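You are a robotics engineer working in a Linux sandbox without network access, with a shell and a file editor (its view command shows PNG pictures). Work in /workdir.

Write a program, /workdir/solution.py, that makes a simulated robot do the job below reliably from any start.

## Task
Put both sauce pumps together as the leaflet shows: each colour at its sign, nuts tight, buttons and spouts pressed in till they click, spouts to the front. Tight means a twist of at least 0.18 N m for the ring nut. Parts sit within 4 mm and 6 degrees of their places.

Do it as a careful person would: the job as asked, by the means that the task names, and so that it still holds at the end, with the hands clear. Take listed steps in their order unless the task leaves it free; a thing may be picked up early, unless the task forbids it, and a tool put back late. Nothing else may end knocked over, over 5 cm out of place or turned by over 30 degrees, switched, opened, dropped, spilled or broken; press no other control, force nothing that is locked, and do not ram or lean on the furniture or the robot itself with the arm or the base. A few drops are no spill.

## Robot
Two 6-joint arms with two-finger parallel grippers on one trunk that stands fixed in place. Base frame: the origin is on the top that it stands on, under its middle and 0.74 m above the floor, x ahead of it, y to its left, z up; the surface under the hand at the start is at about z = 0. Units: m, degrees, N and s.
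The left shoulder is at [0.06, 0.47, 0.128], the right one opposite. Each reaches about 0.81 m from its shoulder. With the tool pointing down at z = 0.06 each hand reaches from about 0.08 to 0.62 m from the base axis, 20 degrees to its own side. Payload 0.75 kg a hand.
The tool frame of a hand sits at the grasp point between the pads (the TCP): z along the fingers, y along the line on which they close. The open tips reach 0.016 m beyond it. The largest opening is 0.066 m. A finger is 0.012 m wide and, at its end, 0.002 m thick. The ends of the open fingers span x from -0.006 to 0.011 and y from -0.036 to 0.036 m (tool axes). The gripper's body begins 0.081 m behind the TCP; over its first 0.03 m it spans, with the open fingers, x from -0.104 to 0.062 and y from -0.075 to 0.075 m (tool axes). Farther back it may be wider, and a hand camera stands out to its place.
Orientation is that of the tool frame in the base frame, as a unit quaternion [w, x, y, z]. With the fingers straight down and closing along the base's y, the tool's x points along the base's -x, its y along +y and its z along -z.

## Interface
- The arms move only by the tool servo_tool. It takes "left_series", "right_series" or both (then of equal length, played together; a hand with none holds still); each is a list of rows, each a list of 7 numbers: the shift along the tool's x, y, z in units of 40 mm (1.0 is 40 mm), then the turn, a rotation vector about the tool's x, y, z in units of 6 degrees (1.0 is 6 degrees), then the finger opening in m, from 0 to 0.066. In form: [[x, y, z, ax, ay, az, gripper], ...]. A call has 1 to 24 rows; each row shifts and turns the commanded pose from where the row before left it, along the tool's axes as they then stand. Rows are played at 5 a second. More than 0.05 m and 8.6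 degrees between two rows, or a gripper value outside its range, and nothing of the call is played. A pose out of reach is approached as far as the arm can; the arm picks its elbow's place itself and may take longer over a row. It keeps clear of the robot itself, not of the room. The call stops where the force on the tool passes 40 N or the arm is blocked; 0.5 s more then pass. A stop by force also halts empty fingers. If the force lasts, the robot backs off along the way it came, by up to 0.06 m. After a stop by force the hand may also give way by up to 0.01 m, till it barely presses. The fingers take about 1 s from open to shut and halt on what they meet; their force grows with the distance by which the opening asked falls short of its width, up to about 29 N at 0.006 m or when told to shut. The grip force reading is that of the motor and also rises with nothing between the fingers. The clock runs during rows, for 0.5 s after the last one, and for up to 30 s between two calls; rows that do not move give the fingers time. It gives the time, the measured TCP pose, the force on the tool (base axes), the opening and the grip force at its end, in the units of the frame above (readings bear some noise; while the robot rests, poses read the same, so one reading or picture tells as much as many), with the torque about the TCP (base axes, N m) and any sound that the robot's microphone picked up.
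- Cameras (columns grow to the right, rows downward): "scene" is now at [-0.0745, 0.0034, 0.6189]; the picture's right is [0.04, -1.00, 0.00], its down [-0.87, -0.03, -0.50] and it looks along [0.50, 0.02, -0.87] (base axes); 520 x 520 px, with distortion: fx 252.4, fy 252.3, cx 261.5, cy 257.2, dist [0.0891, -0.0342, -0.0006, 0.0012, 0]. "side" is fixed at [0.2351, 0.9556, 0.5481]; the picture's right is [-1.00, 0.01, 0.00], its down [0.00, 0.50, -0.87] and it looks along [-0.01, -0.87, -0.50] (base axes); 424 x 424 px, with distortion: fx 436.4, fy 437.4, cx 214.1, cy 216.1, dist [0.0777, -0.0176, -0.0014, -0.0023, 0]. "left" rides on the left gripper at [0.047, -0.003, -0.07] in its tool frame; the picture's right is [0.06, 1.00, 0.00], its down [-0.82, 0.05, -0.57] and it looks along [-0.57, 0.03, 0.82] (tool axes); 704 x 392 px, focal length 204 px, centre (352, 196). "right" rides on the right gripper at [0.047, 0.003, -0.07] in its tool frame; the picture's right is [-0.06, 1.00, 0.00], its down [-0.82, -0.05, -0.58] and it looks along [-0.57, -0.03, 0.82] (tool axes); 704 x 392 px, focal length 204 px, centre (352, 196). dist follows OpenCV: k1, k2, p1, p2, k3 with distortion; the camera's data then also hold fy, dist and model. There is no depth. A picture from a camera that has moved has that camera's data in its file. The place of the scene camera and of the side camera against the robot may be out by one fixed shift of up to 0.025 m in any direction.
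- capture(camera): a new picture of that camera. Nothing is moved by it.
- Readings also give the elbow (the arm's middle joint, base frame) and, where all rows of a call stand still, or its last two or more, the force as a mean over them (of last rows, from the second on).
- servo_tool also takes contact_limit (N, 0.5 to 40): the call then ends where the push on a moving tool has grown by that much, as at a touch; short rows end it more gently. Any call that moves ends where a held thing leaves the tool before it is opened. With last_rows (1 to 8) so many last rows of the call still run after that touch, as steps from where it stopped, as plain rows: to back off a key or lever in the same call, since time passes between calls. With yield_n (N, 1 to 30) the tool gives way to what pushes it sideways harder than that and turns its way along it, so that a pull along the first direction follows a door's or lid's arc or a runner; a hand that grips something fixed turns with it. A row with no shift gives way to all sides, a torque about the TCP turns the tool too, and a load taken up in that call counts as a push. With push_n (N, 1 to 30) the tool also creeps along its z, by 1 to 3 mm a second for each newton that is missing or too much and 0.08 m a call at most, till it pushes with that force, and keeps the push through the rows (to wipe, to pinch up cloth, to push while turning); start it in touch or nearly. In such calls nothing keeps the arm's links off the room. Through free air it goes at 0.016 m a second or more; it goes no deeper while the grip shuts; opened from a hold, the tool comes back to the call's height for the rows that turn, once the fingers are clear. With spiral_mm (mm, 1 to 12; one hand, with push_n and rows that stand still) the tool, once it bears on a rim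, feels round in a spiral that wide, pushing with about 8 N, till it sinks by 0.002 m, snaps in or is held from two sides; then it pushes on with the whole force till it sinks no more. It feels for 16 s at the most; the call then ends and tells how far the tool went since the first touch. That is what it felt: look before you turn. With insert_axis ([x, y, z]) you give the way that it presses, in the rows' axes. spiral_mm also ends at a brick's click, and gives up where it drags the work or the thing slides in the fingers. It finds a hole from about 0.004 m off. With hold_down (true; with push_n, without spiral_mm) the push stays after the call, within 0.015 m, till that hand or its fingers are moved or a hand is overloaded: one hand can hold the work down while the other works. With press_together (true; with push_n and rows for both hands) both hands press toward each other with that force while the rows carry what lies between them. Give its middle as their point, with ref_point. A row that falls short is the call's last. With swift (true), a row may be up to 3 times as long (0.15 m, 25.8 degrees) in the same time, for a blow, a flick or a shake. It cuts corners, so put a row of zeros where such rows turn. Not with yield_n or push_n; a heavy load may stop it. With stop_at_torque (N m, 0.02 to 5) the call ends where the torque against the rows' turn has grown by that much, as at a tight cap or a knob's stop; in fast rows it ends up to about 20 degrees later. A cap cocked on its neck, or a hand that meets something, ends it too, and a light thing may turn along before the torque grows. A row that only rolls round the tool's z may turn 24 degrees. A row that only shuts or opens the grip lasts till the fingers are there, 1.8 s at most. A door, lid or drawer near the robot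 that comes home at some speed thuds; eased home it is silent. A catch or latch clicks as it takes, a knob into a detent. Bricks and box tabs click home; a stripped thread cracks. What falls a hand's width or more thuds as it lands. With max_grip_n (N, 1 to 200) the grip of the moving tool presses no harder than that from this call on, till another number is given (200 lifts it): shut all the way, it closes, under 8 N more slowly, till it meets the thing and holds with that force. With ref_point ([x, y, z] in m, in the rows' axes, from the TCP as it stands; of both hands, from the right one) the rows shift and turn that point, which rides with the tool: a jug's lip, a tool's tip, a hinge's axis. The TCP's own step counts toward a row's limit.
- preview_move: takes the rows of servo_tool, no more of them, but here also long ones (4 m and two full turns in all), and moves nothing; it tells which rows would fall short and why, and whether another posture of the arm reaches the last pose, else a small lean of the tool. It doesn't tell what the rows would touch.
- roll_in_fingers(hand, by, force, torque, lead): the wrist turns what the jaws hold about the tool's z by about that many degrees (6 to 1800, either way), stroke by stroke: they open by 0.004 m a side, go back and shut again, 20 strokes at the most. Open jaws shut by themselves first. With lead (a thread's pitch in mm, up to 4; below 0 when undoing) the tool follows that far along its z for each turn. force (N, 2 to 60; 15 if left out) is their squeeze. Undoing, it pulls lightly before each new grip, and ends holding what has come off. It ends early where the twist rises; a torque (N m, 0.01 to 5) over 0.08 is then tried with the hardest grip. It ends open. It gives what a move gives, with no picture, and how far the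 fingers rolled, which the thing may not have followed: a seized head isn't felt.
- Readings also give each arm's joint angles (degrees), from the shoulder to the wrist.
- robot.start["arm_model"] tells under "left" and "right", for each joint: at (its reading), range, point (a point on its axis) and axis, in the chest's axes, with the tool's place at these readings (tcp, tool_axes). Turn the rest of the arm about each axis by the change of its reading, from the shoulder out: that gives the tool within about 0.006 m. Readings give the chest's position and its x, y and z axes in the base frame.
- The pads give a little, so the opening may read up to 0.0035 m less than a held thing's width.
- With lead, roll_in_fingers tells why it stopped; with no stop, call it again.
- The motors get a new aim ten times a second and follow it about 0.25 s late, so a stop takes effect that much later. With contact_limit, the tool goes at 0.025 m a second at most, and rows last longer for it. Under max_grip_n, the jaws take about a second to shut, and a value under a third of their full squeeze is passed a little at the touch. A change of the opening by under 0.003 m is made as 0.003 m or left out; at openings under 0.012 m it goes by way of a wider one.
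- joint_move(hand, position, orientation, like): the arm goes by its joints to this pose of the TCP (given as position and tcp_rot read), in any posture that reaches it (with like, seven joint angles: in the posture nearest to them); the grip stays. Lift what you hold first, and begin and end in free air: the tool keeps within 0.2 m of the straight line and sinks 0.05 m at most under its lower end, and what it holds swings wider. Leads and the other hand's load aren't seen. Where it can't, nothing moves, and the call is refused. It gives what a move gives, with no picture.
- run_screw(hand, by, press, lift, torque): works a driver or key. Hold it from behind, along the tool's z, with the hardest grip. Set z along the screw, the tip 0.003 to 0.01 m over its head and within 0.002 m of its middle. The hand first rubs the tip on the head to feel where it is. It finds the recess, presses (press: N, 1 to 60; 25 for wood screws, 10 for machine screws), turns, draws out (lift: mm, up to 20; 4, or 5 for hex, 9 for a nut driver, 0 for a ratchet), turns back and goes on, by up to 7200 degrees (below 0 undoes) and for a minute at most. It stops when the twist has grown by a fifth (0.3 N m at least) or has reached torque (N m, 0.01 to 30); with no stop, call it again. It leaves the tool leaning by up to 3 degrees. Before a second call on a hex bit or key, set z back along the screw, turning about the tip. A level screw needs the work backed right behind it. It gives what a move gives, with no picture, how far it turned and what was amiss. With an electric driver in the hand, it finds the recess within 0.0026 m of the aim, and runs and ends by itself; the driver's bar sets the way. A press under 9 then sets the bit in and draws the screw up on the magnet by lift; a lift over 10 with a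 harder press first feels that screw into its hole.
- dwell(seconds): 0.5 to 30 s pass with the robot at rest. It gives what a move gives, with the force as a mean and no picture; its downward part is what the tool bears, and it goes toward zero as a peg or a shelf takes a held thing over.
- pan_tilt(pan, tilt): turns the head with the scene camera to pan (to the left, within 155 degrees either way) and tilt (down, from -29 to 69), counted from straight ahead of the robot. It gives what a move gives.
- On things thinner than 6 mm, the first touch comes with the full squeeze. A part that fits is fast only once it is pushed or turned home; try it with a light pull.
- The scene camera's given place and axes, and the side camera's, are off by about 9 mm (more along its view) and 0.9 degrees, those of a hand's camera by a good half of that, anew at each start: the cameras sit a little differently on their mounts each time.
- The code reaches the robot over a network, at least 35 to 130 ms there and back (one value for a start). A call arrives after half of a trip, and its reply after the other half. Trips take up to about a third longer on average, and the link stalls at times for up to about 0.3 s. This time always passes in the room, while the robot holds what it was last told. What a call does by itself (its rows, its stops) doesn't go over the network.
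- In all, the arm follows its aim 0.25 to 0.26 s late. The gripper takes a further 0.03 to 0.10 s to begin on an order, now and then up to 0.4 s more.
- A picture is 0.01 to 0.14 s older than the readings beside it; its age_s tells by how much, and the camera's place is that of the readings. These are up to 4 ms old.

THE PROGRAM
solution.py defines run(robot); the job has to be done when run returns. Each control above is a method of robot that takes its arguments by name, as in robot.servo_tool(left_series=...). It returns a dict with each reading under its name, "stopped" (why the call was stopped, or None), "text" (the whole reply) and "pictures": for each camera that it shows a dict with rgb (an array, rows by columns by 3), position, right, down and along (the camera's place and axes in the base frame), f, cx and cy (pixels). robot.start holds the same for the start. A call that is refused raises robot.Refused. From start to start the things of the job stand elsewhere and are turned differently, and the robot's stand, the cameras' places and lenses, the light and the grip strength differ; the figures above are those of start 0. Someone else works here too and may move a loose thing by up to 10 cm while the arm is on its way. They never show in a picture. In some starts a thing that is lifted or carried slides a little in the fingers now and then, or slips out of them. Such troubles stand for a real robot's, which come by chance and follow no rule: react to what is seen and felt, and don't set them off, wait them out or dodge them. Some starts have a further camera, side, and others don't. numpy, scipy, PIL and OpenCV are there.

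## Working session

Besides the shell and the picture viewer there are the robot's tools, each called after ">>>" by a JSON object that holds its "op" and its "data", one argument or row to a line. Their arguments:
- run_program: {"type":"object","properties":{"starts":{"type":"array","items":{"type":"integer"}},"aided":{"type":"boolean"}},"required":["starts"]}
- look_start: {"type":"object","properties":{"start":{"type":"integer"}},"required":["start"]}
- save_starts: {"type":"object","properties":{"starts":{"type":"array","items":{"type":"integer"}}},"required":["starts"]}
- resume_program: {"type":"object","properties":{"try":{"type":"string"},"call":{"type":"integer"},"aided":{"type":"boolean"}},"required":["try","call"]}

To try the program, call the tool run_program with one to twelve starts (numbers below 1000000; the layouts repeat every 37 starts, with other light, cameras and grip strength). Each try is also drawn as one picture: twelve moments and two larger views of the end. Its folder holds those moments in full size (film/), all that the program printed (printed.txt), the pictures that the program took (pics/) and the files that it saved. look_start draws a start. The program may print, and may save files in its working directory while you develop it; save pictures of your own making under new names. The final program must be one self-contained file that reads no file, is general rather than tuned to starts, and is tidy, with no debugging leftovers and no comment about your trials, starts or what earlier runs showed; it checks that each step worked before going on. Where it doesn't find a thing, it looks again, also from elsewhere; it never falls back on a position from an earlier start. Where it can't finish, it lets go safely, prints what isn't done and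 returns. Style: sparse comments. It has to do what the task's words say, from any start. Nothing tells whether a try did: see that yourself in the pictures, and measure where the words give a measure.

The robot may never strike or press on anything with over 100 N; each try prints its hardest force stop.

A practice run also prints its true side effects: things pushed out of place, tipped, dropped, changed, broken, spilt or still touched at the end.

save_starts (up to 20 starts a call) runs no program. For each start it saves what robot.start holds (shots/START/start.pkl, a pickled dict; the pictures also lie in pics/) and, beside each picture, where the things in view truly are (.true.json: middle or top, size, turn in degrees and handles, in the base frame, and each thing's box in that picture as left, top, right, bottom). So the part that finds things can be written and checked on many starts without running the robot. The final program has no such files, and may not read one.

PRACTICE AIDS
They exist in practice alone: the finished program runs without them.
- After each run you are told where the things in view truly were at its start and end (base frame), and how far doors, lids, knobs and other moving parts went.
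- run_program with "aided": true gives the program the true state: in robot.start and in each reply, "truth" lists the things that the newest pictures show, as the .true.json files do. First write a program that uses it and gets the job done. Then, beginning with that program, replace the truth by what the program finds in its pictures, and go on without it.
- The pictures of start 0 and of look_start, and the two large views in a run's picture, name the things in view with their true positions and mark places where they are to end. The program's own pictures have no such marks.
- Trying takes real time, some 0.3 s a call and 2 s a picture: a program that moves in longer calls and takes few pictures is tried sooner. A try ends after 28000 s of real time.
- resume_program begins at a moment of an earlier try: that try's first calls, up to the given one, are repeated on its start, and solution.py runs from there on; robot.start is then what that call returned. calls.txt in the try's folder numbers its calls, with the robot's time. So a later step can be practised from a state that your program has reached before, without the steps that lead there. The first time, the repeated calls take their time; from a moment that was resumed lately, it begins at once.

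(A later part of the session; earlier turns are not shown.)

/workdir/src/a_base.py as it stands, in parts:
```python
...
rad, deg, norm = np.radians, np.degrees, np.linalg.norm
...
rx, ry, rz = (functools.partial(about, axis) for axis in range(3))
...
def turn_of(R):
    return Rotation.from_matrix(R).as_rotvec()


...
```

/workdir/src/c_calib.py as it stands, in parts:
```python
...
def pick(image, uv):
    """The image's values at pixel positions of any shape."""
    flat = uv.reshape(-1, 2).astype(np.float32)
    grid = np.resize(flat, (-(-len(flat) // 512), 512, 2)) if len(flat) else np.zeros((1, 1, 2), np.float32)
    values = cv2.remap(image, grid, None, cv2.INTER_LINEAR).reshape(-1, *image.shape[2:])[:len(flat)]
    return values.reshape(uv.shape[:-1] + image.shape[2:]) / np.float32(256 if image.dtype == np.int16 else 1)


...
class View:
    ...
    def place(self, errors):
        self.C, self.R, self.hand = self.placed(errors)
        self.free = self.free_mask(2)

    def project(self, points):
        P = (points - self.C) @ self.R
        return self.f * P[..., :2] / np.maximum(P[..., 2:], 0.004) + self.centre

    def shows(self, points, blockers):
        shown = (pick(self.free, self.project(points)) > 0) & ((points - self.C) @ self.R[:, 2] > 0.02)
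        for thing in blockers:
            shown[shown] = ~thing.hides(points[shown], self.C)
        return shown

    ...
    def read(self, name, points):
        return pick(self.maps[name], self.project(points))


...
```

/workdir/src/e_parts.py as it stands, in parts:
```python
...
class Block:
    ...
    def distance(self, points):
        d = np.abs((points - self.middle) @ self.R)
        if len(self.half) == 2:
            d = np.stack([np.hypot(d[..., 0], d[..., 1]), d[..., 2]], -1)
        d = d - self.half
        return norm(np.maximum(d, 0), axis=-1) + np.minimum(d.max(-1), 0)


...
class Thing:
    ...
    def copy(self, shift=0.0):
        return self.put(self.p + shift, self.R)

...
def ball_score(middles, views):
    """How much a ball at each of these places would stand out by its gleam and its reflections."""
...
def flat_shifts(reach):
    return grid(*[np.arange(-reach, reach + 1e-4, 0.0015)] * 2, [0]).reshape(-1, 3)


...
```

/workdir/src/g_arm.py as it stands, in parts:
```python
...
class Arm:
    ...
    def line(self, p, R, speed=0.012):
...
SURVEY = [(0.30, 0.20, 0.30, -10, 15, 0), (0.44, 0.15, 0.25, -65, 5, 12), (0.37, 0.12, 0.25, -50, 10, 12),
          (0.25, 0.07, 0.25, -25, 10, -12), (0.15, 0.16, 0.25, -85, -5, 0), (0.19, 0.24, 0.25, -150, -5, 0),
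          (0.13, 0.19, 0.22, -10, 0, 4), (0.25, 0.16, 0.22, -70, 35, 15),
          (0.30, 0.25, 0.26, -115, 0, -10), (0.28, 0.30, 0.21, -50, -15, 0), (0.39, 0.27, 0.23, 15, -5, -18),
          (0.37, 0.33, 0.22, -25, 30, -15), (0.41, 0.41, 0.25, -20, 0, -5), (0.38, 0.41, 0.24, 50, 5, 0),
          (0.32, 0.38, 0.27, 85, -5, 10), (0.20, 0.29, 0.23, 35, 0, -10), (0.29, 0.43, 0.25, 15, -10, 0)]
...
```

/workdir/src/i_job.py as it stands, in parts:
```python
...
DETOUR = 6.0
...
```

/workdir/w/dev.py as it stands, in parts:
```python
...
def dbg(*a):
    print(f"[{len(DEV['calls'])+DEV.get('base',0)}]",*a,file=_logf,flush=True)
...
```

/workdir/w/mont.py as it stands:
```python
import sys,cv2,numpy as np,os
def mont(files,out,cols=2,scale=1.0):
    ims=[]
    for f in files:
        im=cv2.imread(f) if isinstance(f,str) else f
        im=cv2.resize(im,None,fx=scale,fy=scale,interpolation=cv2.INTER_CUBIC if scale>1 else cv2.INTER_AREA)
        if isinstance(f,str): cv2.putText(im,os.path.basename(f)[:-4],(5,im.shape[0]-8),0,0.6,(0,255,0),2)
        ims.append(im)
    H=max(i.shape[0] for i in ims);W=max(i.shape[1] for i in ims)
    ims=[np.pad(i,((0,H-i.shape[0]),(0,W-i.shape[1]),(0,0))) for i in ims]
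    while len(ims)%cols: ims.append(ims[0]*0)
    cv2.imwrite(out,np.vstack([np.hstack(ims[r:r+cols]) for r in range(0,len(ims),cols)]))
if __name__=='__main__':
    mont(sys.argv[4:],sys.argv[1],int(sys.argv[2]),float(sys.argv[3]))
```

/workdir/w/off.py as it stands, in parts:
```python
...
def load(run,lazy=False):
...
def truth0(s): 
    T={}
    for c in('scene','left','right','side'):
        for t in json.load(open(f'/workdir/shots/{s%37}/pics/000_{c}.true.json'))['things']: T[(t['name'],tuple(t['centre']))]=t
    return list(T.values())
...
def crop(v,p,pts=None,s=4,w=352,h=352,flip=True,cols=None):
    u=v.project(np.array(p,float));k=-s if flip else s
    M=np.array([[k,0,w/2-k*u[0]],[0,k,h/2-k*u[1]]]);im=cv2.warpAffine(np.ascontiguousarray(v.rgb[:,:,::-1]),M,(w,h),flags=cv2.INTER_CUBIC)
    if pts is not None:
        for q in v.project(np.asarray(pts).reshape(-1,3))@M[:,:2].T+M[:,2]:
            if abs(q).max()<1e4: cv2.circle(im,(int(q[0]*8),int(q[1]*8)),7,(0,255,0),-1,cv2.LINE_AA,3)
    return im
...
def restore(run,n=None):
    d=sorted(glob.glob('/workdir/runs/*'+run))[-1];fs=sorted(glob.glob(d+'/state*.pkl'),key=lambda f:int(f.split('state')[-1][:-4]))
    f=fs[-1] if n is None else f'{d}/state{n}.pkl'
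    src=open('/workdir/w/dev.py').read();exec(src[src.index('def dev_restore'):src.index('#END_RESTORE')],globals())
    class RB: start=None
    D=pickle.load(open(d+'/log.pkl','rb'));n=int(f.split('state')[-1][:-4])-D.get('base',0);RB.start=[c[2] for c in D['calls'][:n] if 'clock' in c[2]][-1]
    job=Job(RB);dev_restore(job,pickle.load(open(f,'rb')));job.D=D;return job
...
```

>>> {"op": "run_program", "data": {
  "starts": [2,3,4,6,7,10],
  "aided": true
}}

```text
start 2: the program ran to its end; ended at 2128 s after 1018 calls; force stops 0; side effects: none; picture: runs/028_start2/film.png
truly, at the start (base frame, m): sauce stand middle [0.234, -0.054, 0.071], turned 179.0 degrees; pump barrel middle [0.395, 0.227, 0.054], turned 138.0 degrees; valve ball middle [0.5, 0.361, 0.008], turned 80.0 degrees; pump spring middle [0.379, 0.094, 0.013], turned -180.0 degrees; red plunger middle [0.427, -0.324, 0.04], turned -88.0 degrees; pump barrel middle [0.361, -0.201, 0.054], turned 41.0 degrees; valve ball middle [0.369, -0.329, 0.016], turned 99.0 degrees; pump spring middle [0.304, -0.387, 0.033], turned 161.0 degrees; yellow plunger middle [0.347, 0.332, 0.04], turned 171.0 degrees; ring nut middle [0.273, 0.347, 0.022], turned 6.0 degrees; red pump button middle [0.291, 0.189, 0.022], turned -35.0 degrees; spout middle [0.379, 0.172, 0.044], turned -90.0 degrees; ring nut middle [0.284, -0.227, 0.022], turned -29.0 degrees; yellow pump button middle [0.276, -0.309, 0.022], turned -84.0 degrees; spout middle [0.379, -0.385, 0.044], turned -84.0 degrees; purple parts tray middle [0.331, -0.301, 0.015], turned -84.0 degrees
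truly, at the end (base frame, m): sauce stand middle [0.234, -0.054, 0.071], turned 179.0 degrees; pump barrel middle [0.174, -0.068, 0.107], turned 109.0 degrees; valve ball middle [0.5, 0.361, 0.008], turned 80.0 degrees; pump spring middle [0.379, 0.094, 0.013], turned -180.0 degrees; red plunger middle [0.427, -0.324, 0.04], turned -88.0 degrees; pump barrel middle [0.294, -0.069, 0.107], turned 44.0 degrees; valve ball middle [0.174, -0.068, 0.073], turned 44.0 degrees; pump spring middle [0.304, -0.387, 0.033], turned 161.0 degrees; yellow plunger middle [0.347, 0.332, 0.04], turned 171.0 degrees; ring nut middle [0.273, 0.347, 0.022], turned 6.0 degrees; red pump button middle [0.291, 0.189, 0.022], turned -35.0 degrees; spout middle [0.379, 0.172, 0.044], turned -90.0 degrees; ring nut middle [0.284, -0.227, 0.022], turned -29.0 degrees; yellow pump button middle [0.276, -0.309, 0.022], turned -84.0 degrees; spout middle [0.379, -0.385, 0.044], turned -84.0 degrees; purple parts tray middle [0.331, -0.301, 0.015], turned -84.0 degrees
Trying again: a ball is not in sight
Trying again: a ball is not in sight
Trying again: a ball is not in sight
Trying again: a ball is not in sight
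UNDONE [('ball', 'red')]

start 3: the program ran to its end; ended at 1021 s after 524 calls; force stops 0; side effects: none; picture: runs/028_start3/film.png
truly, at the start (base frame, m): sauce stand middle [0.268, 0.034, 0.071], turned 169.0 degrees; pump barrel middle [0.369, 0.314, 0.054], turned 1.0 degrees; valve ball middle [0.371, 0.264, 0.016], turned 5.0 degrees; pump spring middle [0.435, 0.32, 0.033], turned -176.0 degrees; red plunger middle [0.451, -0.256, 0.04], turned -59.0 degrees; pump barrel middle [0.361, -0.198, 0.054], turned 46.0 degrees; valve ball middle [0.356, -0.261, 0.016], turned -81.0 degrees; pump spring middle [0.357, -0.304, 0.033], turned 73.0 degrees; yellow plunger middle [0.358, 0.409, 0.04], turned 149.0 degrees; ring nut middle [0.289, 0.386, 0.022], turned -88.0 degrees; red pump button middle [0.311, 0.308, 0.022], turned -96.0 degrees; spout middle [0.39, 0.227, 0.044], turned -88.0 degrees; ring nut middle [0.286, -0.242, 0.022], turned -77.0 degrees; yellow pump button middle [0.303, -0.317, 0.022], turned -77.0 degrees; spout middle [0.415, -0.379, 0.044], turned -77.0 degrees; grey parts tray middle [0.347, 0.313, 0.015], turned -88.0 degrees
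truly, at the end (base frame, m): sauce stand middle [0.268, 0.035, 0.071], turned 169.0 degrees; pump barrel middle [0.206, 0.031, 0.107], turned -60.0 degrees; valve ball middle [0.206, 0.031, 0.073], turned -102.0 degrees; pump spring middle [0.206, 0.031, 0.096], turned 119.0 degrees; red plunger middle [0.324, 0.009, 0.153], turned -39.0 degrees; pump barrel middle [0.324, 0.008, 0.107], turned 62.0 degrees; pump spring middle [0.324, 0.007, 0.096], turned 104.0 degrees; yellow plunger middle [0.207, 0.03, 0.153], turned 96.0 degrees; ring nut middle [0.207, 0.031, 0.143], turned -105.0 degrees; red pump button middle [0.324, 0.009, 0.188], turned -118.0 degrees; spout middle [0.224, 0.122, 0.162], turned 169.0 degrees; ring nut middle [0.324, 0.009, 0.143], turned -117.0 degrees; yellow pump button middle [0.207, 0.03, 0.188], turned -39.0 degrees; spout middle [0.341, 0.099, 0.162], turned 170.0 degrees; grey parts tray middle [0.347, 0.313, 0.015], turned -88.0 degrees; purple parts tray middle [0.357, -0.302, 0.015], turned -77.0 degrees
UNDONE []

start 4: the program ran to its end; ended at 1311 s after 657 calls; force stops 0; side effects: none; picture: runs/028_start4/film.png
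truly, at the start (base frame, m): sauce stand middle [0.291, 0.029, 0.071], turned 87.0 degrees; pump barrel middle [0.369, 0.393, 0.054], turned 178.0 degrees; valve ball middle [0.246, 0.201, 0.016], turned -80.0 degrees; pump spring middle [0.35, 0.294, 0.033], turned -60.0 degrees; red plunger middle [0.364, -0.44, 0.01], turned 8.0 degrees; pump barrel middle [0.426, -0.216, 0.054], turned -137.0 degrees; valve ball middle [0.253, -0.506, 0.008], turned -133.0 degrees; pump spring middle [0.343, -0.2, 0.033], turned -78.0 degrees; yellow plunger middle [0.426, 0.308, 0.04], turned 35.0 degrees; ring nut middle [0.285, 0.385, 0.022], turned -90.0 degrees; red pump button middle [0.285, 0.308, 0.022], turned -90.0 degrees; spout middle [0.379, 0.222, 0.044], turned -90.0 degrees; ring nut middle [0.269, -0.176, 0.022], turned -87.0 degrees; yellow pump button middle [0.273, -0.252, 0.022], turned -87.0 degrees; spout middle [0.373, -0.333, 0.044], turned -87.0 degrees; purple parts tray middle [0.328, -0.247, 0.015], turned -87.0 degrees
truly, at the end (base frame, m): sauce stand middle [0.291, 0.029, 0.071], turned 87.0 degrees; pump barrel middle [0.28, 0.089, 0.107], turned 142.0 degrees; valve ball middle [0.28, 0.089, 0.073], turned -90.0 degrees; pump spring middle [0.28, 0.089, 0.096], turned -76.0 degrees; red plunger middle [0.273, -0.03, 0.153], turned -165.0 degrees; pump barrel middle [0.273, -0.031, 0.107], turned 180.0 degrees; pump spring middle [0.273, -0.031, 0.096], turned -75.0 degrees; yellow plunger middle [0.28, 0.09, 0.153], turned -4.0 degrees; ring nut middle [0.28, 0.09, 0.143], turned -93.0 degrees; red pump button middle [0.273, -0.03, 0.188], turned -121.0 degrees; spout middle [0.372, 0.084, 0.162], turned 86.0 degrees; ring nut middle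 [0.273, -0.03, 0.143], turned -98.0 degrees; yellow pump button middle [0.28, 0.09, 0.188], turned 30.0 degrees; spout middle [0.365, -0.035, 0.162], turned 87.0 degrees; grey parts tray middle [0.34, 0.31, 0.015], turned -90.0 degrees; purple parts tray middle [0.328, -0.247, 0.015], turned -87.0 degrees
Trying again: the nut is not where it was
Trying again: the seat is out of reach
UNDONE []

start 6: the program ran to its end; ended at 1103 s after 551 calls; force stops 0; side effects: none; picture: runs/028_start6/film.png
truly, at the start (base frame, m): sauce stand middle [0.239, -0.059, 0.071], turned 22.0 degrees; pump barrel middle [0.385, 0.399, 0.046], turned 75.0 degrees; valve ball middle [0.472, 0.301, 0.008], turned -175.0 degrees; pump spring middle [0.367, 0.332, 0.033], turned -148.0 degrees; red plunger middle [0.355, -0.279, 0.04], turned -156.0 degrees; pump barrel middle [0.47, -0.176, 0.046], turned -99.0 degrees; valve ball middle [0.367, -0.438, 0.008], turned -101.0 degrees; pump spring middle [0.366, -0.214, 0.033], turned 158.0 degrees; yellow plunger middle [0.382, 0.234, 0.04], turned -29.0 degrees; ring nut middle [0.299, 0.348, 0.022], turned -40.0 degrees; red pump button middle [0.297, 0.223, 0.022], turned -144.0 degrees; spout middle [0.379, 0.172, 0.044], turned -90.0 degrees; ring nut middle [0.285, -0.235, 0.022], turned -90.0 degrees; yellow pump button middle [0.285, -0.312, 0.022], turned -90.0 degrees; spout middle [0.38, -0.398, 0.044], turned -90.0 degrees; grey parts tray middle [0.34, 0.26, 0.015], turned -90.0 degrees
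truly, at the end (base frame, m): sauce stand middle [0.239, -0.059, 0.071], turned 22.0 degrees; pump barrel middle [0.288, -0.022, 0.107], turned 8.0 degrees; valve ball middle [0.288, -0.022, 0.073], turned 27.0 degrees; pump spring middle [0.288, -0.022, 0.096], turned 163.0 degrees; red plunger middle [0.178, -0.068, 0.153], turned -111.0 degrees; pump barrel middle [0.178, -0.068, 0.107], turned -55.0 degrees; pump spring middle [0.179, -0.068, 0.096], turned -177.0 degrees; yellow plunger middle [0.288, -0.023, 0.153], turned -59.0 degrees; ring nut middle [0.289, -0.023, 0.143], turned -24.0 degrees; red pump button middle [0.178, -0.068, 0.188], turned -167.0 degrees; spout middle [0.324, -0.108, 0.162], turned 23.0 degrees; ring nut middle [0.178, -0.068, 0.143], turned -97.0 degrees; yellow pump button middle [0.288, -0.023, 0.188], turned 55.0 degrees; spout middle [0.213, -0.153, 0.162], turned 22.0 degrees; purple parts tray middle [0.34, -0.31, 0.015], turned -90.0 degrees; grey parts tray middle [0.34, 0.26, 0.015], turned -90.0 degrees
Trying again: the stand is not where it was
UNDONE []

start 7: the program ran to its end; ended at 1125 s after 576 calls; force stops 0; side effects: none; picture: runs/028_start7/film.png
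truly, at the start (base frame, m): sauce stand middle [0.246, -0.086, 0.071], turned 168.0 degrees; pump barrel middle [0.36, 0.169, 0.054], turned -109.0 degrees; valve ball middle [0.309, 0.071, 0.016], turned -126.0 degrees; pump spring middle [0.362, 0.295, 0.025], turned -71.0 degrees; red plunger middle [0.299, -0.544, 0.032], turned -14.0 degrees; pump barrel middle [0.447, -0.324, 0.054], turned 115.0 degrees; valve ball middle [0.207, -0.277, 0.008], turned -7.0 degrees; pump spring middle [0.473, -0.541, 0.025], turned -113.0 degrees; yellow plunger middle [0.421, 0.13, 0.04], turned -88.0 degrees; ring nut middle [0.292, 0.233, 0.022], turned -88.0 degrees; red pump button middle [0.295, 0.167, 0.022], turned 168.0 degrees; spout middle [0.392, 0.073, 0.044], turned -88.0 degrees; ring nut middle [0.311, -0.327, 0.022], turned -90.0 degrees; yellow pump button middle [0.31, -0.404, 0.022], turned -90.0 degrees; spout middle [0.404, -0.491, 0.044], turned -90.0 degrees; grey parts tray middle [0.35, 0.16, 0.015], turned -88.0 degrees
truly, at the end (base frame, m): sauce stand middle [0.246, -0.086, 0.071], turned 168.0 degrees; pump barrel middle [0.184, -0.089, 0.107], turned -140.0 degrees; pump spring middle [0.184, -0.088, 0.096], turned -32.0 degrees; red plunger middle [0.302, -0.112, 0.153], turned 61.0 degrees; pump barrel middle [0.302, -0.112, 0.107], turned 146.0 degrees; pump spring middle [0.301, -0.112, 0.096], turned 19.0 degrees; yellow plunger middle [0.184, -0.089, 0.153], turned -110.0 degrees; ring nut middle [0.184, -0.089, 0.143], turned -93.0 degrees; red pump button middle [0.302, -0.112, 0.188], turned -102.0 degrees; spout middle [0.202, 0.002, 0.162], turned 169.0 degrees; ring nut middle [0.302, -0.113, 0.143], turned -109.0 degrees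; yellow pump button middle [0.184, -0.089, 0.188], turned -30.0 degrees; spout middle [0.321, -0.023, 0.162], turned 168.0 degrees; purple parts tray middle [0.365, -0.403, 0.015], turned -90.0 degrees; grey parts tray middle [0.35, 0.16, 0.015], turned -88.0 degrees; sauce pump leaflet middle [0.605, 0.264, 0.133], turned -90.0 degrees
UNDONE []

start 10: the program ran to its end; ended at 1096 s after 557 calls; force stops 0; side effects: none; picture: runs/028_start10/film.png
truly, at the start (base frame, m): sauce stand middle [0.24, 0.017, 0.071], turned 34.0 degrees; pump barrel middle [0.44, 0.404, 0.054], turned -156.0 degrees; valve ball middle [0.334, 0.196, 0.008], turned -148.0 degrees; pump spring middle [0.243, 0.332, 0.033], turned 44.0 degrees; red plunger middle [0.326, -0.316, 0.04], turned -79.0 degrees; pump barrel middle [0.351, -0.234, 0.054], turned -75.0 degrees; valve ball middle [0.407, -0.364, 0.016], turned -23.0 degrees; pump spring middle [0.407, -0.268, 0.033], turned -101.0 degrees; yellow plunger middle [0.347, 0.346, 0.04], turned -17.0 degrees; ring nut middle [0.296, 0.405, 0.022], turned -94.0 degrees; red pump button middle [0.294, 0.265, 0.022], turned -34.0 degrees; spout middle [0.377, 0.236, 0.044], turned -94.0 degrees; ring nut middle [0.294, -0.196, 0.022], turned -101.0 degrees; yellow pump button middle [0.279, -0.272, 0.022], turned -101.0 degrees; spout middle [0.355, -0.374, 0.044], turned -101.0 degrees; grey parts tray middle [0.345, 0.327, 0.015], turned -94.0 degrees
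truly, at the end (base frame, m): sauce stand middle [0.24, 0.017, 0.071], turned 34.0 degrees; pump barrel middle [0.281, 0.064, 0.107], turned 145.0 degrees; valve ball middle [0.281, 0.064, 0.073], turned 21.0 degrees; pump spring middle [0.281, 0.063, 0.096], turned 13.0 degrees; red plunger middle [0.181, -0.004, 0.153], turned -77.0 degrees; pump barrel middle [0.181, -0.004, 0.107], turned -69.0 degrees; pump spring middle [0.181, -0.004, 0.096], turned -61.0 degrees; yellow plunger middle [0.28, 0.064, 0.153], turned -53.0 degrees; ring nut middle [0.281, 0.063, 0.143], turned -90.0 degrees; red pump button middle [0.181, -0.004, 0.188], turned -64.0 degrees; spout middle [0.334, -0.012, 0.162], turned 36.0 degrees; ring nut middle [0.182, -0.004, 0.143], turned -110.0 degrees; yellow pump button middle [0.28, 0.064, 0.188], turned -40.0 degrees; spout middle [0.233, -0.081, 0.162], turned 34.0 degrees; grey parts tray middle [0.345, 0.327, 0.015], turned -94.0 degrees; purple parts tray middle [0.333, -0.28, 0.015], turned -101.0 degrees
UNDONE []
```

```bash
cd /workdir; cat > w/sum.sh <<'X'
#!/bin/bash
# sum.sh 028 -> notable lines of each try
cd /workdir; for d in runs/$1_start*; do echo "== $d"; grep -hE "TROUBLE|MOVED|BLOCKED|STOP |LOOKED|DETOUR|hidden|Traceback|Error|DONE|MEM|SURVEY" $d/dbg.txt | grep -v "torque" | cut -c1-${2:-150}; echo "seated:" $(grep -h "seated" $d/dbg.txt | sed -E 's/.*seated (red |yellow )?([a-z]{3})[a-z]* ([0-9.]+).*/\2\3/'); echo "stand min:" $(grep -h "stand moved" $d/dbg.txt | sed -E 's/.*score ([0-9.]+) n ([0-9]+)/\1,\2/' | sort | head -4) "seeks" $(grep -c SEEK $d/dbg.txt); done
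X
bash w/sum.sh 028
```

```text
== runs/028_start10
[74] SURVEY {} but74 but69 plu62 plu61 nut64 nut55 bar64 bar61 spo58 spo51 spr52 spr50 bal82 bal80
[557] DONE 1095.4 []
[557] MEM 374 CPU 55
seated: bar1.94 bar2.24 bal1.66 bal1.30 spr2.49 spr3.28 plu1.46 plu1.54 nut2.46 nut1.97 but2.19 but2.09 spo1.90 spo1.93
stand min: 0.38,93 0.39,158 0.40,88 0.41,170 seeks 0
== runs/028_start2
[232] SURVEY {'ball': 1} but68 but76 plu59 plu56 nut53 nut49 bar73 bar65 spo57 spo48 spr49 spr26 bal83
[302] TROUBLE a ball is not in sight
[545] LOOKED 34 {'ball': 1}
[545] TROUBLE a ball is not in sight
[780] LOOKED 33 {'ball': 1}
[780] TROUBLE a ball is not in sight
[1013] LOOKED 33 {'ball': 1}
[1013] TROUBLE a ball is not in sight
[1018] DONE 2128.3 [('ball', 'red'), ('spring', 'red'), ('spring', 'yellow'), ('plunger', 'red'), ('plunger', 'yellow'), ('nut', 'red'), ('nut', 'yell
[1018] MEM 422 CPU 160
seated: bar2.26 bar1.93 bal2.06
stand min: 0.61,133 0.63,187 0.64,208 0.66,203 seeks 80
== runs/028_start3
[74] SURVEY {} but70 but75 plu60 plu59 nut60 nut57 bar67 bar54 spo56 spo47 spr46 spr38 bal83 bal67
[524] DONE 1021.5 []
[524] MEM 375 CPU 73
seated: bar2.26 bar1.93 bal1.90 bal1.57 spr2.58 spr3.29 plu1.62 plu1.88 nut2.35 nut2.25 but2.13 but2.32 spo1.30 spo2.12
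stand min: 0.36,154 0.37,111 0.38,83 0.40,165 seeks 0
== runs/028_start4
[74] SURVEY {} but67 but71 plu63 plu62 nut58 nut57 bar68 bar62 spo56 spo52 spr48 spr41 bal64 bal50
[204] DETOUR? inf 5.8
[274] TROUBLE the nut is not where it was
[350] LOOKED 34 {}
[536] TROUBLE the seat is out of reach
[657] DONE 1311.1 []
[657] MEM 383 CPU 81
seated: bar2.26 bar2.05 bal1.71 bal1.48 spr2.28 spr3.52 plu1.48 plu1.91 nut1.74 nut2.53 but2.46 but2.26 spo1.29 spo2.08
stand min: 0.40,164 0.41,152 0.41,183 0.44,175 seeks 0
== runs/028_start6
[74] SURVEY {} but71 but72 plu62 plu62 nut53 nut49 bar63 bar61 spo56 spo45 spr49 spr38 bal76 bal73
[441]   BLOCKED
[449]   BLOCKED
[480]   in hand MOVED [-1.33  0.05  5.06] [ 0.   -2.61 -0.  ] score 0.46 width 36.0 ERR 3,2,-1 t10/9
[548] TROUBLE the stand is not where it was
[551] DONE 1102.7 []
[551] MEM 374 CPU 55
seated: bar2.18 bar1.88 bal2.06 bal1.93 spr1.37 spr3.86 plu1.47 plu1.71 nut2.45 nut2.25 but2.43 but2.10 spo2.13
stand min: 0.25,80 0.30,90 0.52,166 0.52,169 seeks 0
== runs/028_start7
[89] SURVEY {} but69 but79 plu58 plu48 nut62 nut60 bar73 bar50 spo52 spo40 spr40 bal70 bal68 spr40
[477]   BLOCKED
[490]   stand hidden 19
[576] DONE 1125.0 []
[576] MEM 388 CPU 69
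seated: bar2.10 bar2.33 bal1.46 bal1.61 spr1.16 spr1.92 plu1.46 plu1.52 nut2.31 nut2.29 but2.07 but2.03 spo1.73 spo1.81
stand min: 0.36,154 0.37,167 0.49,118 0.51,113 seeks 2
```

```bash
cd /workdir; grep -A12 -E "^\[27[0-4]\]" runs/028_start4/dbg.txt | cut -c1-140 | head -18; echo ...; awk -F'[][]' '$2>=515 && $2<=560' runs/028_start4/dbg.txt | cut -c1-140; echo; awk -F'[][]' '$2>=425 && $2<=460 || $2>=535' runs/028_start6/dbg.txt | cut -c1-140
```

```text
[270]   stand moved [0.68 1.34 0.47] -0.2 score 0.60 n 160
[270]   seated yellow plunger 1.91 [0.36 0.4  0.42 0.42 0.41 0.4  0.38]
[270]    T yellow plunger [280.  89. 153.] tilt 0 dyaw -90 stand [291.  29.  71.] 87.0
[270] STATE 270
[270] STEP nut red 0.8 [0.8, 0.6, 0.8, 1.7]
[270] take right nut tilt 1 [ 0.28 -0.18  0.01] 
[274]   relocate [-0.3   0.01 -0.  ] score 0.03
[274] TROUBLE the nut is not where it was
[350] LOOKED 34 {}
[350] STEP nut red 0.7 [0.7, 1.7, 0.8, 0.5]
[350] take right nut tilt 1 [ 0.33 -0.21  0.01] 
[352]   relocate [ 0.01  0.24 -0.1 ] score 0.43
[358]   miss [ 0.27 -0.52  0.77] width 50.1 ERR 2,0,-4 t1/0
[361]   in hand [ 0.08 -0.21 -0.01] [-0.07  0.24 -0.  ] score 0.52 width 50.1 ERR 1,1,-4 t0/0
[364]   in hand [ 0.1  -0.31  0.02] [-0.08  0.65 -0.09] score 0.52 width 50.1 ERR -1,1,-4 t13/14
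[364]   stand moved [-1.28 -0.53 -0.58] -0.1 score 0.51 n 180
[364]   rod [-1.8  -0.49] score 0.45
[366]   hone [-0.6   0.1   0.02] lean 0.3
...
[516]   STOP servo_tool stopped in row 5 (left hand): the torque grew by the amount asked; the commanded pose is now the measured one
[516]   EXTRA {'stopped in row 5 (left hand)': 'the torque grew by the amount asked; the commanded pose is now the measured one'}
[516]   stroke 1133 [-0.75 -0.41 -1.9 ] [ 0.11 -0.31 -0.87] [-0.01  0.2  -0.22] width 51.8 tilt 1.1
[518]     cinch 39.7 0.14
[519]     cinch 39.2 0.35
[520]     cinch 38.2 0.42
[521]     cinch 37.5 0.48
[522]     cinch 36.6 0.57
[527]   stand moved [0.32 0.51 0.36] -0.0 score 0.60 n 122
[527]   tight True [0.56 0.57 0.57 0.56 0.54 0.51 0.49 0.48 0.48 0.48 0.47 0.46 0.44 0.42 0.41]
[527]    T ring nut [280.  90. 143.] tilt 0 dyaw 179 stand [291.  29.  71.] 87.0
[527] STATE 527
[527] STEP button yellow 1.5 [0.5, 1.5]
[527] take right yellow button tilt 21 [ 0.28 -0.25  0.01] 
[530]   relocate [0.73 0.68 0.19] score 0.57
[533]   miss [ 0.54  0.21 -0.88] width 36.4 ERR 1,0,-3 t0/0
[536]   in hand [-0.23 -0.13  0.08] [ 0.01 -0.56 -0.  ] score 0.46 width 36.4 ERR 2,-1,-2 t0/1
[536] TROUBLE the seat is out of reach
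[540]   in hand [ 0.16  0.1  -0.06] [-0.08  0.26  0.02] score 0.41 width 36.1 ERR -3,-1,-4 t1/2
[542]   in hand [ 0.22  0.06 -0.08] [-0.04  0.36  0.02] score 0.39 width 36.1 ERR -2,-2,-6 t0/1
[543]   set down [-0.06  0.4  -1.8 ] tilt 22
[546]   relocate [-0.34 -0.93 -0.07] score 0.53
[546] STEP button red 0.5 [0.5, 0.2]
[546] take left red button tilt 8 [0.29 0.31 0.01] 
[551]   relocate [ 0.05  0.2  -0.  ] score 0.52
[555]   miss [-0.46 -0.21  0.28] width 36.1 ERR -2,-1,0 t0/0
[558]   in hand [ 0.11 -0.01 -0.01] [ 0.03  0.23 -0.01] score 0.46 width 36.1 ERR -1,-0,0 t0/0
[560]   in hand [ 0.2  -0.   -0.03] [0.04 0.31 0.  ] score 0.43 width 36.1 ERR -0,0,1 t9/10
[560]   stand moved [ 0.06  0.45 -0.21] 0.0 score 0.52 n 98
[560]   rod [-0.52 -0.17] score 0.40

[425]   miss [ 0.13 -0.96 -0.77] width 36.4 ERR -0,-2,-0 t0/0
[428]   in hand [-0.12 -0.04  0.03] [ 0.07 -0.21 -0.01] score 0.41 width 36.4 ERR 1,-2,-0 t0/0
[430]   in hand [-0.02  0.02  0.01] [ 0.02 -0.13 -0.  ] score 0.38 width 36.4 ERR -2,0,0 t2/2
[430]   stand moved [ 0.03 -0.16 -0.17] 0.1 score 0.57 n 139
[430]   rod [ 0.38 -1.15] score 0.31
[437]   hone [-0.78 -0.38 -0.44] lean 0.3
[438]   in hand [ 0.08 -0.07 -0.01] [ 0.13  0.03 -0.04] score 0.37 width 36.4 ERR -0,1,0 t0/1
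[441]   in hand [ 0.06 -0.06 -0.01] [ 0.11  0.03 -0.06] score 0.37 width 36.4 ERR -0,0,-0 t1/2
[441]   sunk [ 0.45  0.51 -2.37] [-1.9  5.   2.5]
[441]   BLOCKED
[443]   in hand [ 0.08 -0.05 -0.01] [ 0.12  0.06 -0.05] score 0.37 width 36.4 ERR -1,1,-0 t0/1
[445]   hone [-0.19 -0.45  2.18] lean 0.9
[446]   in hand [ 0.09 -0.05 -0.02] [ 0.12  0.08 -0.05] score 0.38 width 36.4 ERR -1,1,-0 t0/1
[449]   in hand [ 0.07 -0.05 -0.01] [ 0.11  0.04 -0.05] score 0.37 width 36.4 ERR -0,1,-0 t1/2
[449]   sunk [ 0.41  0.31 -2.5 ] [  3.7 -17.2  15.3]
[449]   BLOCKED
[451]   in hand [ 0.08 -0.07 -0.01] [ 0.14  0.11 -0.04] score 0.37 width 36.4 ERR 0,1,0 t0/1
[456]   hone [-0.84 -0.09 -0.24] lean 0.8
[457]   in hand [ 0.06 -0.08 -0.01] [ 0.14  0.1  -0.05] score 0.36 width 36.4 ERR -1,0,0 t0/1
[460]   in hand [ 0.04 -0.06 -0.  ] [ 0.11  0.08 -0.07] score 0.37 width 36.4 ERR -0,0,0 t2/3
[460]   sunk [ 0.44  0.73 -9.93] [  2.9 -17.8  12.2]
[536]   in hand [ 0.09  0.14 -0.05] [-0.19  0.01 -0.54] score 0.41 width 9.5 ERR -4,0,1 t10/10
[536]   stand moved [-0.28  0.57 -0.01] -0.0 score 0.30 n 90
[537]   hone [ 0.51 -0.05 -0.29] lean 0.2
[538]   in hand [ 0.09  0.09 -0.03] [-0.19  0.05 -0.38] score 0.18 width 9.5 ERR -1,-0,1 t0/1
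[540]   in hand [-0.01 -0.12  0.  ] [-0.09 -0.02 -0.24] score 0.17 width 9.5 ERR -2,-0,2 t1/2
[540]   sunk [-0.56 -0.17 -8.93] [  6.8 -13.9   5.3]
[541]   press 6 [310.16 -76.43 128.88] [  8.1 -16.3  17.8] [-0.   -0.03  0.53 -0.07 -0.35  0.04]
[542]   press 10 [310.04 -76.37 128.99] [-1.7  2.   7.7] [ 0.   -0.03  0.5  -0.06 -0.3   0.04]
[543]   press 14 [310.05 -76.29 128.99] [-5.1  8.3  5.7] [-0.   -0.04  0.51 -0.06 -0.29  0.04]
[544]   EXTRA {'heard': 'snap'}
[544]   press 18 [309.83 -75.51 127.5 ] [  7.4 -15.5  22.6] [-0.04 -0.12  0.91  0.01 -0.43  0.04]
[548]   stand moved [-0.18 -0.04  0.08] 0.0 score 0.25 n 80
[548] TROUBLE the stand is not where it was
[548] STATE 548
[551] DONE 1102.7 []
[551] MEM 374 CPU 55
```

```bash
cd /workdir; export OMP_NUM_THREADS=1; cat > w/shc.py <<'X'
# shc.py run:call,call .. -> the show pictures made at these calls (all of them), w/a.png
import sys,glob,cv2,re;sys.path.insert(0,'/workdir/w');from mont import mont
F=[]
for spec in sys.argv[1:]:
    r,c=spec.split(':');d=sorted(glob.glob('/workdir/runs/*'+r))[-1];fs=sorted(glob.glob(d+'/**/show*.jpg',recursive=True))
    L=[int(re.match(r'\[(\d+)',l).group(1)) for l in open(d+'/dbg.txt') if re.match(r'\[\d+\]\s+(stand moved|relocate|in hand|seated|rod|tight )',l)]
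    assert len(L)==len(fs),(len(L),len(fs))
    F+=[f for f,n in zip(fs,L) if n in set(map(int,c.split(',')))]
mont([cv2.imread(f) for f in F],'/workdir/w/a.png',min(4,len(F)),1)
X
grep -h "score 0.3[0-9] n" runs/028_start3/dbg.txt runs/028_start7/dbg.txt runs/028_start6/dbg.txt| cut -c1-100; python3 w/shc.py 028_start4:274 028_start6:548
```

```text
[482]   stand moved [-0.44  1.5  -0.13] 0.0 score 0.38 n 83
[495]   stand moved [ 0.06  1.77 -0.08] 0.0 score 0.37 n 111
[521]   stand moved [-0.26 -0.74 -0.36] 0.1 score 0.36 n 154
[556]   stand moved [ 0.7  -0.55 -0.21] -0.1 score 0.37 n 167
[573]   stand moved [ 0.62 -0.82 -0.11] 0.1 score 0.36 n 154
[536]   stand moved [-0.28  0.57 -0.01] -0.0 score 0.30 n 90
```

```bash
cd /workdir; export OMP_NUM_THREADS=1; python3 w/shc.py 028_start6:536,548,430,441 028_start3:495,521 028_start7:573,490
```

```text
(no output)
```

View /workdir/w/a.png

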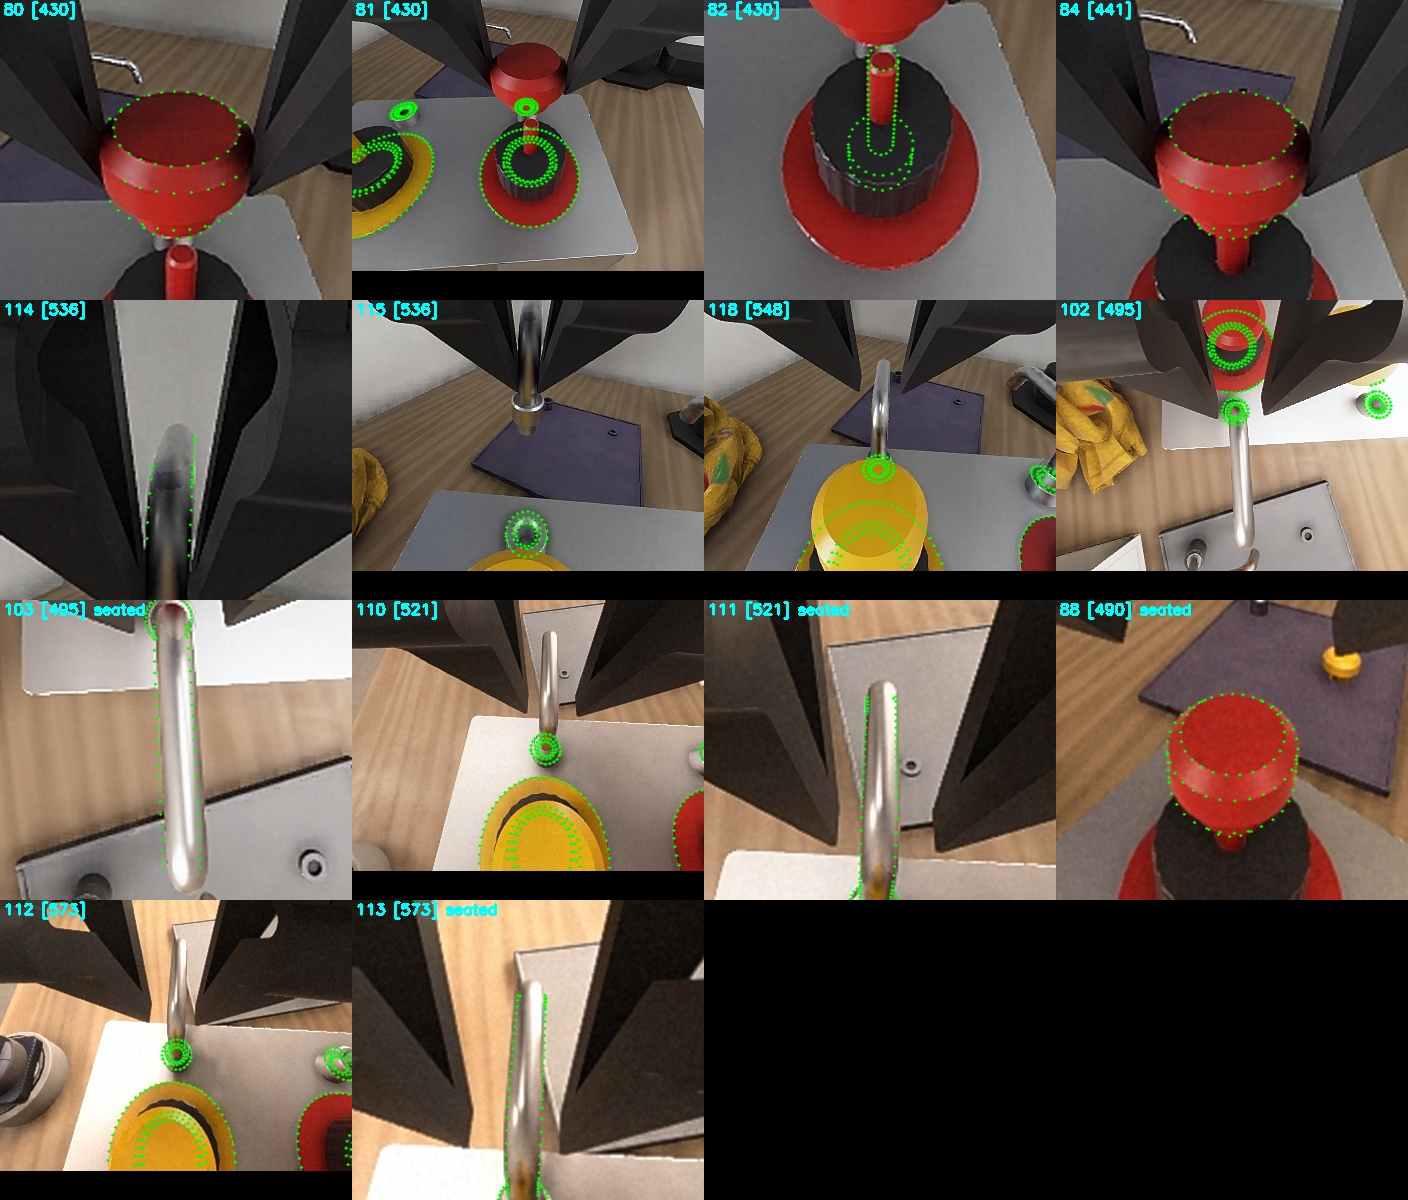

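```bash
cd /workdir; export OMP_NUM_THREADS=1; grep SEEK runs/028_start2/dbg.txt | head -20 | cut -c1-80 | tr '\n' '|'; cat > w/t27.py <<'X'
exec(open('w/off.py').read())
job=restore('028_start2',232);rm=job.room;D,V=load('028_start2',lazy=True)
pt=np.array([.5,.361,.008])+rm.stand.p-[.234,-.054,.1257]
print(pt,[(b.middle,b.half,deg(turn_of(b.R)),'%.3f'%b.distance(pt)) for b in rm.fixed[1:5]])
W=[]
for v in V[:90]:
    u=v.project(pt)
    if norm(v.C-pt)<.4 and 0<u[0]<704 and 0<u[1]<392:
        v.rgb=cv2.imread(v.file)[:,:,::-1].copy();v.place(job.arms[v.side<0].errors)
        if v.shows(pt[None],[rm.stand])[0]: W.append(v)
W.sort(key=lambda v:norm(v.C-pt));W=W[:8]
print([('%.2f'%norm(v.C-pt),v.call,'%.2f'%ball_score(pt+flat_shifts(.009),[v]).max()) for v in W])
mont([crop(v,pt,None,2,300,260) for v in W],'w/a.png',4,1)
X
python3 w/t27.py
```

```text
[82] SEEK ball [0.3  0.21 0.02] 3 ['ball']|[89] SEEK ball [0.22 0.35 0.02] 3 ['ball']|[97] SEEK ball [0.3  0.38 0.02] 3 ['ball']|[105] SEEK None [ 0.32 -0.52  0.02] 3 ['ball']|[113] SEEK None [ 0.15 -0.17  0.02] 3 ['ball']|[121] SEEK None [ 0.48 -0.52  0.02] 3 ['ball']|[130] SEEK None [0.32 0.52 0.02] 3 ['ball']|[137] SEEK None [0.48 0.52 0.02] 3 ['ball']|[146] SEEK None [ 0.15 -0.35  0.02] 3 ['ball']|[155] SEEK None [0.15 0.17 0.02] 3 ['ball']|[162] SEEK None [0.15 0.35 0.02] 3 ['ball']|[170] SEEK None [0.48 0.35 0.02] 3 ['ball']|[178] SEEK None [ 0.32 -0.35  0.02] 3 ['ball']|[186] SEEK None [ 0.48 -0.35  0.02] 3 ['ball']|[193] SEEK None [ 0.48 -0.17  0.02] 3 ['ball']|[201] SEEK None [ 0.32 -0.17  0.02] 3 ['ball']|[209] SEEK None [0.48 0.   0.02] 3 ['ball']|[217] SEEK None [0.32 0.35 0.02] 3 ['ball']|[225] SEEK None [0.48 0.17 0.02] 3 ['ball']|[232] SEEK None [0.32 0.17 0.02] 3 ['ball']|[0.5  0.36 0.01] [(array([2.74, 0.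  , 0.  ]), array([2., 2., 2.]), array([0., 0., 0.]), '0.234'), (array([-0.  , -2.67, -0.  ]), array([2., 2., 2.]), array([0., 0., 0.]), '1.036'), (array([2.65, 0.  , 2.22]), array([2., 2., 2.]), array([0., 0., 0.]), '0.255'), (array([0.63, 0.36, 0.03]), array([0.1 , 0.23, 0.22]), array([-0.31, 35.  ,  0.97]), '-0.011')]
[('0.23', 167, '0.45'), ('0.25', 165, '0.44'), ('0.25', 170, '0.36'), ('0.28', 220, '0.36'), ('0.29', 132, '0.38'), ('0.29', 217, '0.33'), ('0.30', 97, '0.28'), ('0.30', 212, '0.39')]
```

View /workdir/w/a.png

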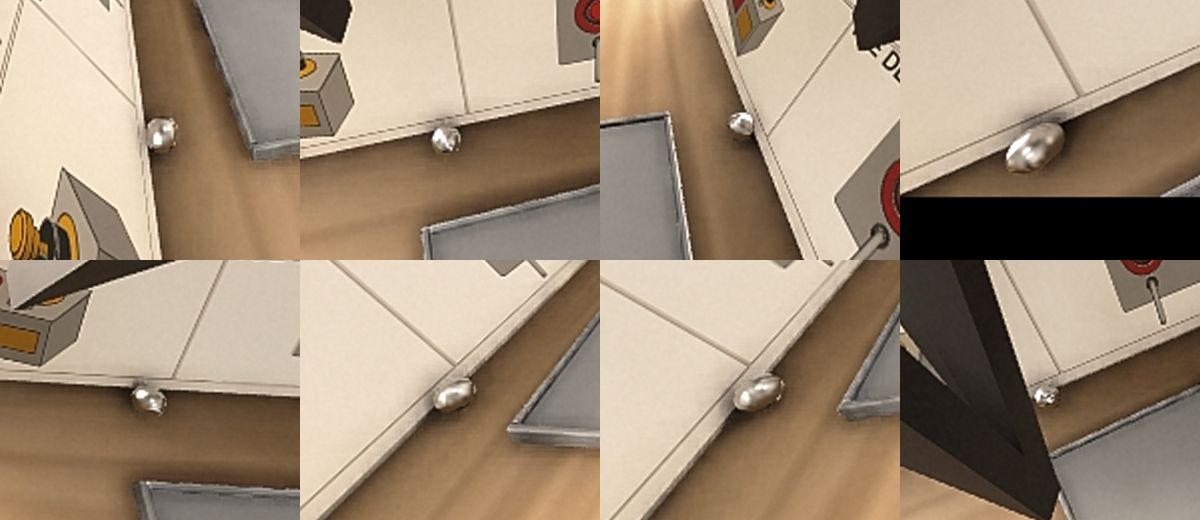

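```bash
cd /workdir; export OMP_NUM_THREADS=1; cat >> w/t27.py <<'X'
b=rm.fixed[4];n,ax,up=b.R.T;face=b.middle-.1*n;face=face+ax*((pt-face)@ax);face=face+up*((rm.floor-face[2])/up[2])
ims=[]
for v in W:
    S,T=np.meshgrid(np.arange(-.05,.05,1/3000),np.arange(.07,-.017,-1/3000));P=face-S[...,None]*ax+T[...,None]*up
    im=pick(np.ascontiguousarray(v.rgb[:,:,::-1]),v.project(P)).astype(np.uint8)
    for t in range(0,70,10): cv2.putText(im,str(t),(0,int((70-t)*3)+4),0,.4,(0,0,255));cv2.line(im,(20,(70-t)*3),(30,(70-t)*3),(0,0,255))
    ims.append(im)
mont(ims,'w/a.png',4,1);print(face,pt)
X
python3 w/t27.py | tail -1; python3 - <<'X'
exec(open('/workdir/w/off.py').read())
print([t for s in range(37) for t in truth0(s) if 'leaflet' in t['name']])
print([(s,t['centre']) for s in range(37) for t in truth0(s) if t['centre'][0]>.47 and t['centre'][1]>0 and 'leaf' not in t['name']])
X
```

```text
[0.48 0.36 0.  ] [0.5  0.36 0.01]
[{'name': 'sauce pump leaflet', 'centre': [0.547, 0.434, 0.133], 'size': [0.42, 0.193, 0.265], 'yaw': -88.0, 'tilt': 0, 'foot_top_z': [0.0, 0.265], 'box': [-5, 140, 162, 389]}]
[(2, [0.5, 0.361, 0.008]), (6, [0.472, 0.301, 0.008]), (16, [0.5, 0.066, 0.008]), (35, [0.49, 0.301, 0.008])]
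```

View /workdir/w/a.png

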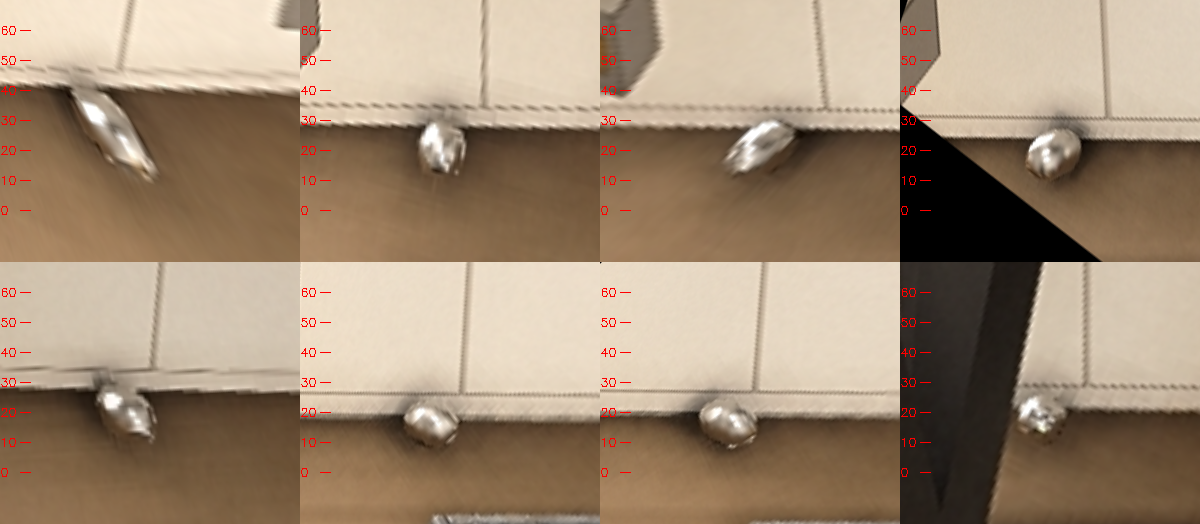

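```bash
cd /workdir; export OMP_NUM_THREADS=1; cat > w/t28.py <<'X'
exec(open('w/off.py').read())
for f in sorted(glob.glob('runs/*/cal.pkl')):
    E,X=pickle.load(open(f,'rb'));P=X[(X[:,2]>.02)&(X[:,2]<.27)&(X[:,0]>.33)];best=[]
    for tip in np.arange(20,45,1.):
      for yaw in np.arange(-20,20,.5):
        R=rz(rad(yaw))@ry(rad(tip));d=P@R[:,0];c,b=np.histogram(d,np.arange(0,.7,.002));c=c[1:]+c[:-1];best.append((c.max(),b[c.argmax()+1],yaw,tip))
    c,d,yaw,tip=max(best);R=rz(rad(yaw))@ry(rad(tip));I=P[abs(P@R[:,0]-d)<.003];m=I.mean(0);n=np.linalg.svd(I-m,full_matrices=False)[2][2];n*=np.sign(n[0])
    print(f.split('/')[1],len(P),c,'tip %.1f yaw %.1f foot %.3f'%(deg(np.arcsin(-n[2])),deg(np.arctan2(n[1],n[0])),(m@n-.3*n[1])/n[0]),'z',np.percentile(I[:,2],[2,50,98]),'y',np.percentile(I[:,1],[1,99]))
X
python3 w/t28.py
```

```text
009_start14 568 406 tip 30.2 yaw -1.5 foot 0.495 z [0.04 0.12 0.23] y [0.16 0.48]
009_start15 1045 740 tip 30.1 yaw -0.4 foot 0.480 z [0.03 0.12 0.23] y [0.2  0.57]
009_start19 968 632 tip 30.1 yaw -0.8 foot 0.500 z [0.03 0.11 0.21] y [0.14 0.64]
009_start2 792 538 tip 29.7 yaw 0.3 foot 0.501 z [0.04 0.12 0.25] y [0.17 0.51]
009_start21 1562 1180 tip 30.1 yaw 3.4 foot 0.495 z [0.03 0.12 0.24] y [0.12 0.47]
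009_start26 1001 767 tip 29.9 yaw 1.6 foot 0.509 z [0.03 0.12 0.23] y [0.16 0.5 ]
009_start29 937 677 tip 30.0 yaw -3.2 foot 0.501 z [0.03 0.12 0.23] y [0.1  0.57]
009_start31 931 684 tip 30.0 yaw -2.5 foot 0.480 z [0.03 0.12 0.25] y [-0.14  0.42]
009_start34 680 453 tip 29.9 yaw -1.2 foot 0.510 z [0.03 0.12 0.23] y [0.22 0.58]
009_start4 735 478 tip 29.5 yaw 1.4 foot 0.524 z [0.03 0.12 0.23] y [0.22 0.58]
009_start5 1001 683 tip 30.1 yaw 0.1 foot 0.498 z [0.03 0.12 0.23] y [0.19 0.55]
009_start8 1269 942 tip 29.9 yaw -0.1 foot 0.484 z [0.03 0.12 0.25] y [0.07 0.44]
027_start10 916 584 tip 30.1 yaw 2.7 foot 0.504 z [0.03 0.12 0.23] y [0.24 0.6 ]
027_start3 523 298 tip 30.0 yaw 0.9 foot 0.493 z [0.04 0.12 0.23] y [0.22 0.59]
027_start6 611 401 tip 29.9 yaw -1.8 foot 0.498 z [0.04 0.12 0.24] y [0.17 0.54]
027_start7 1383 949 tip 29.7 yaw 0.2 foot 0.502 z [0.03 0.12 0.25] y [0.07 0.43]
```

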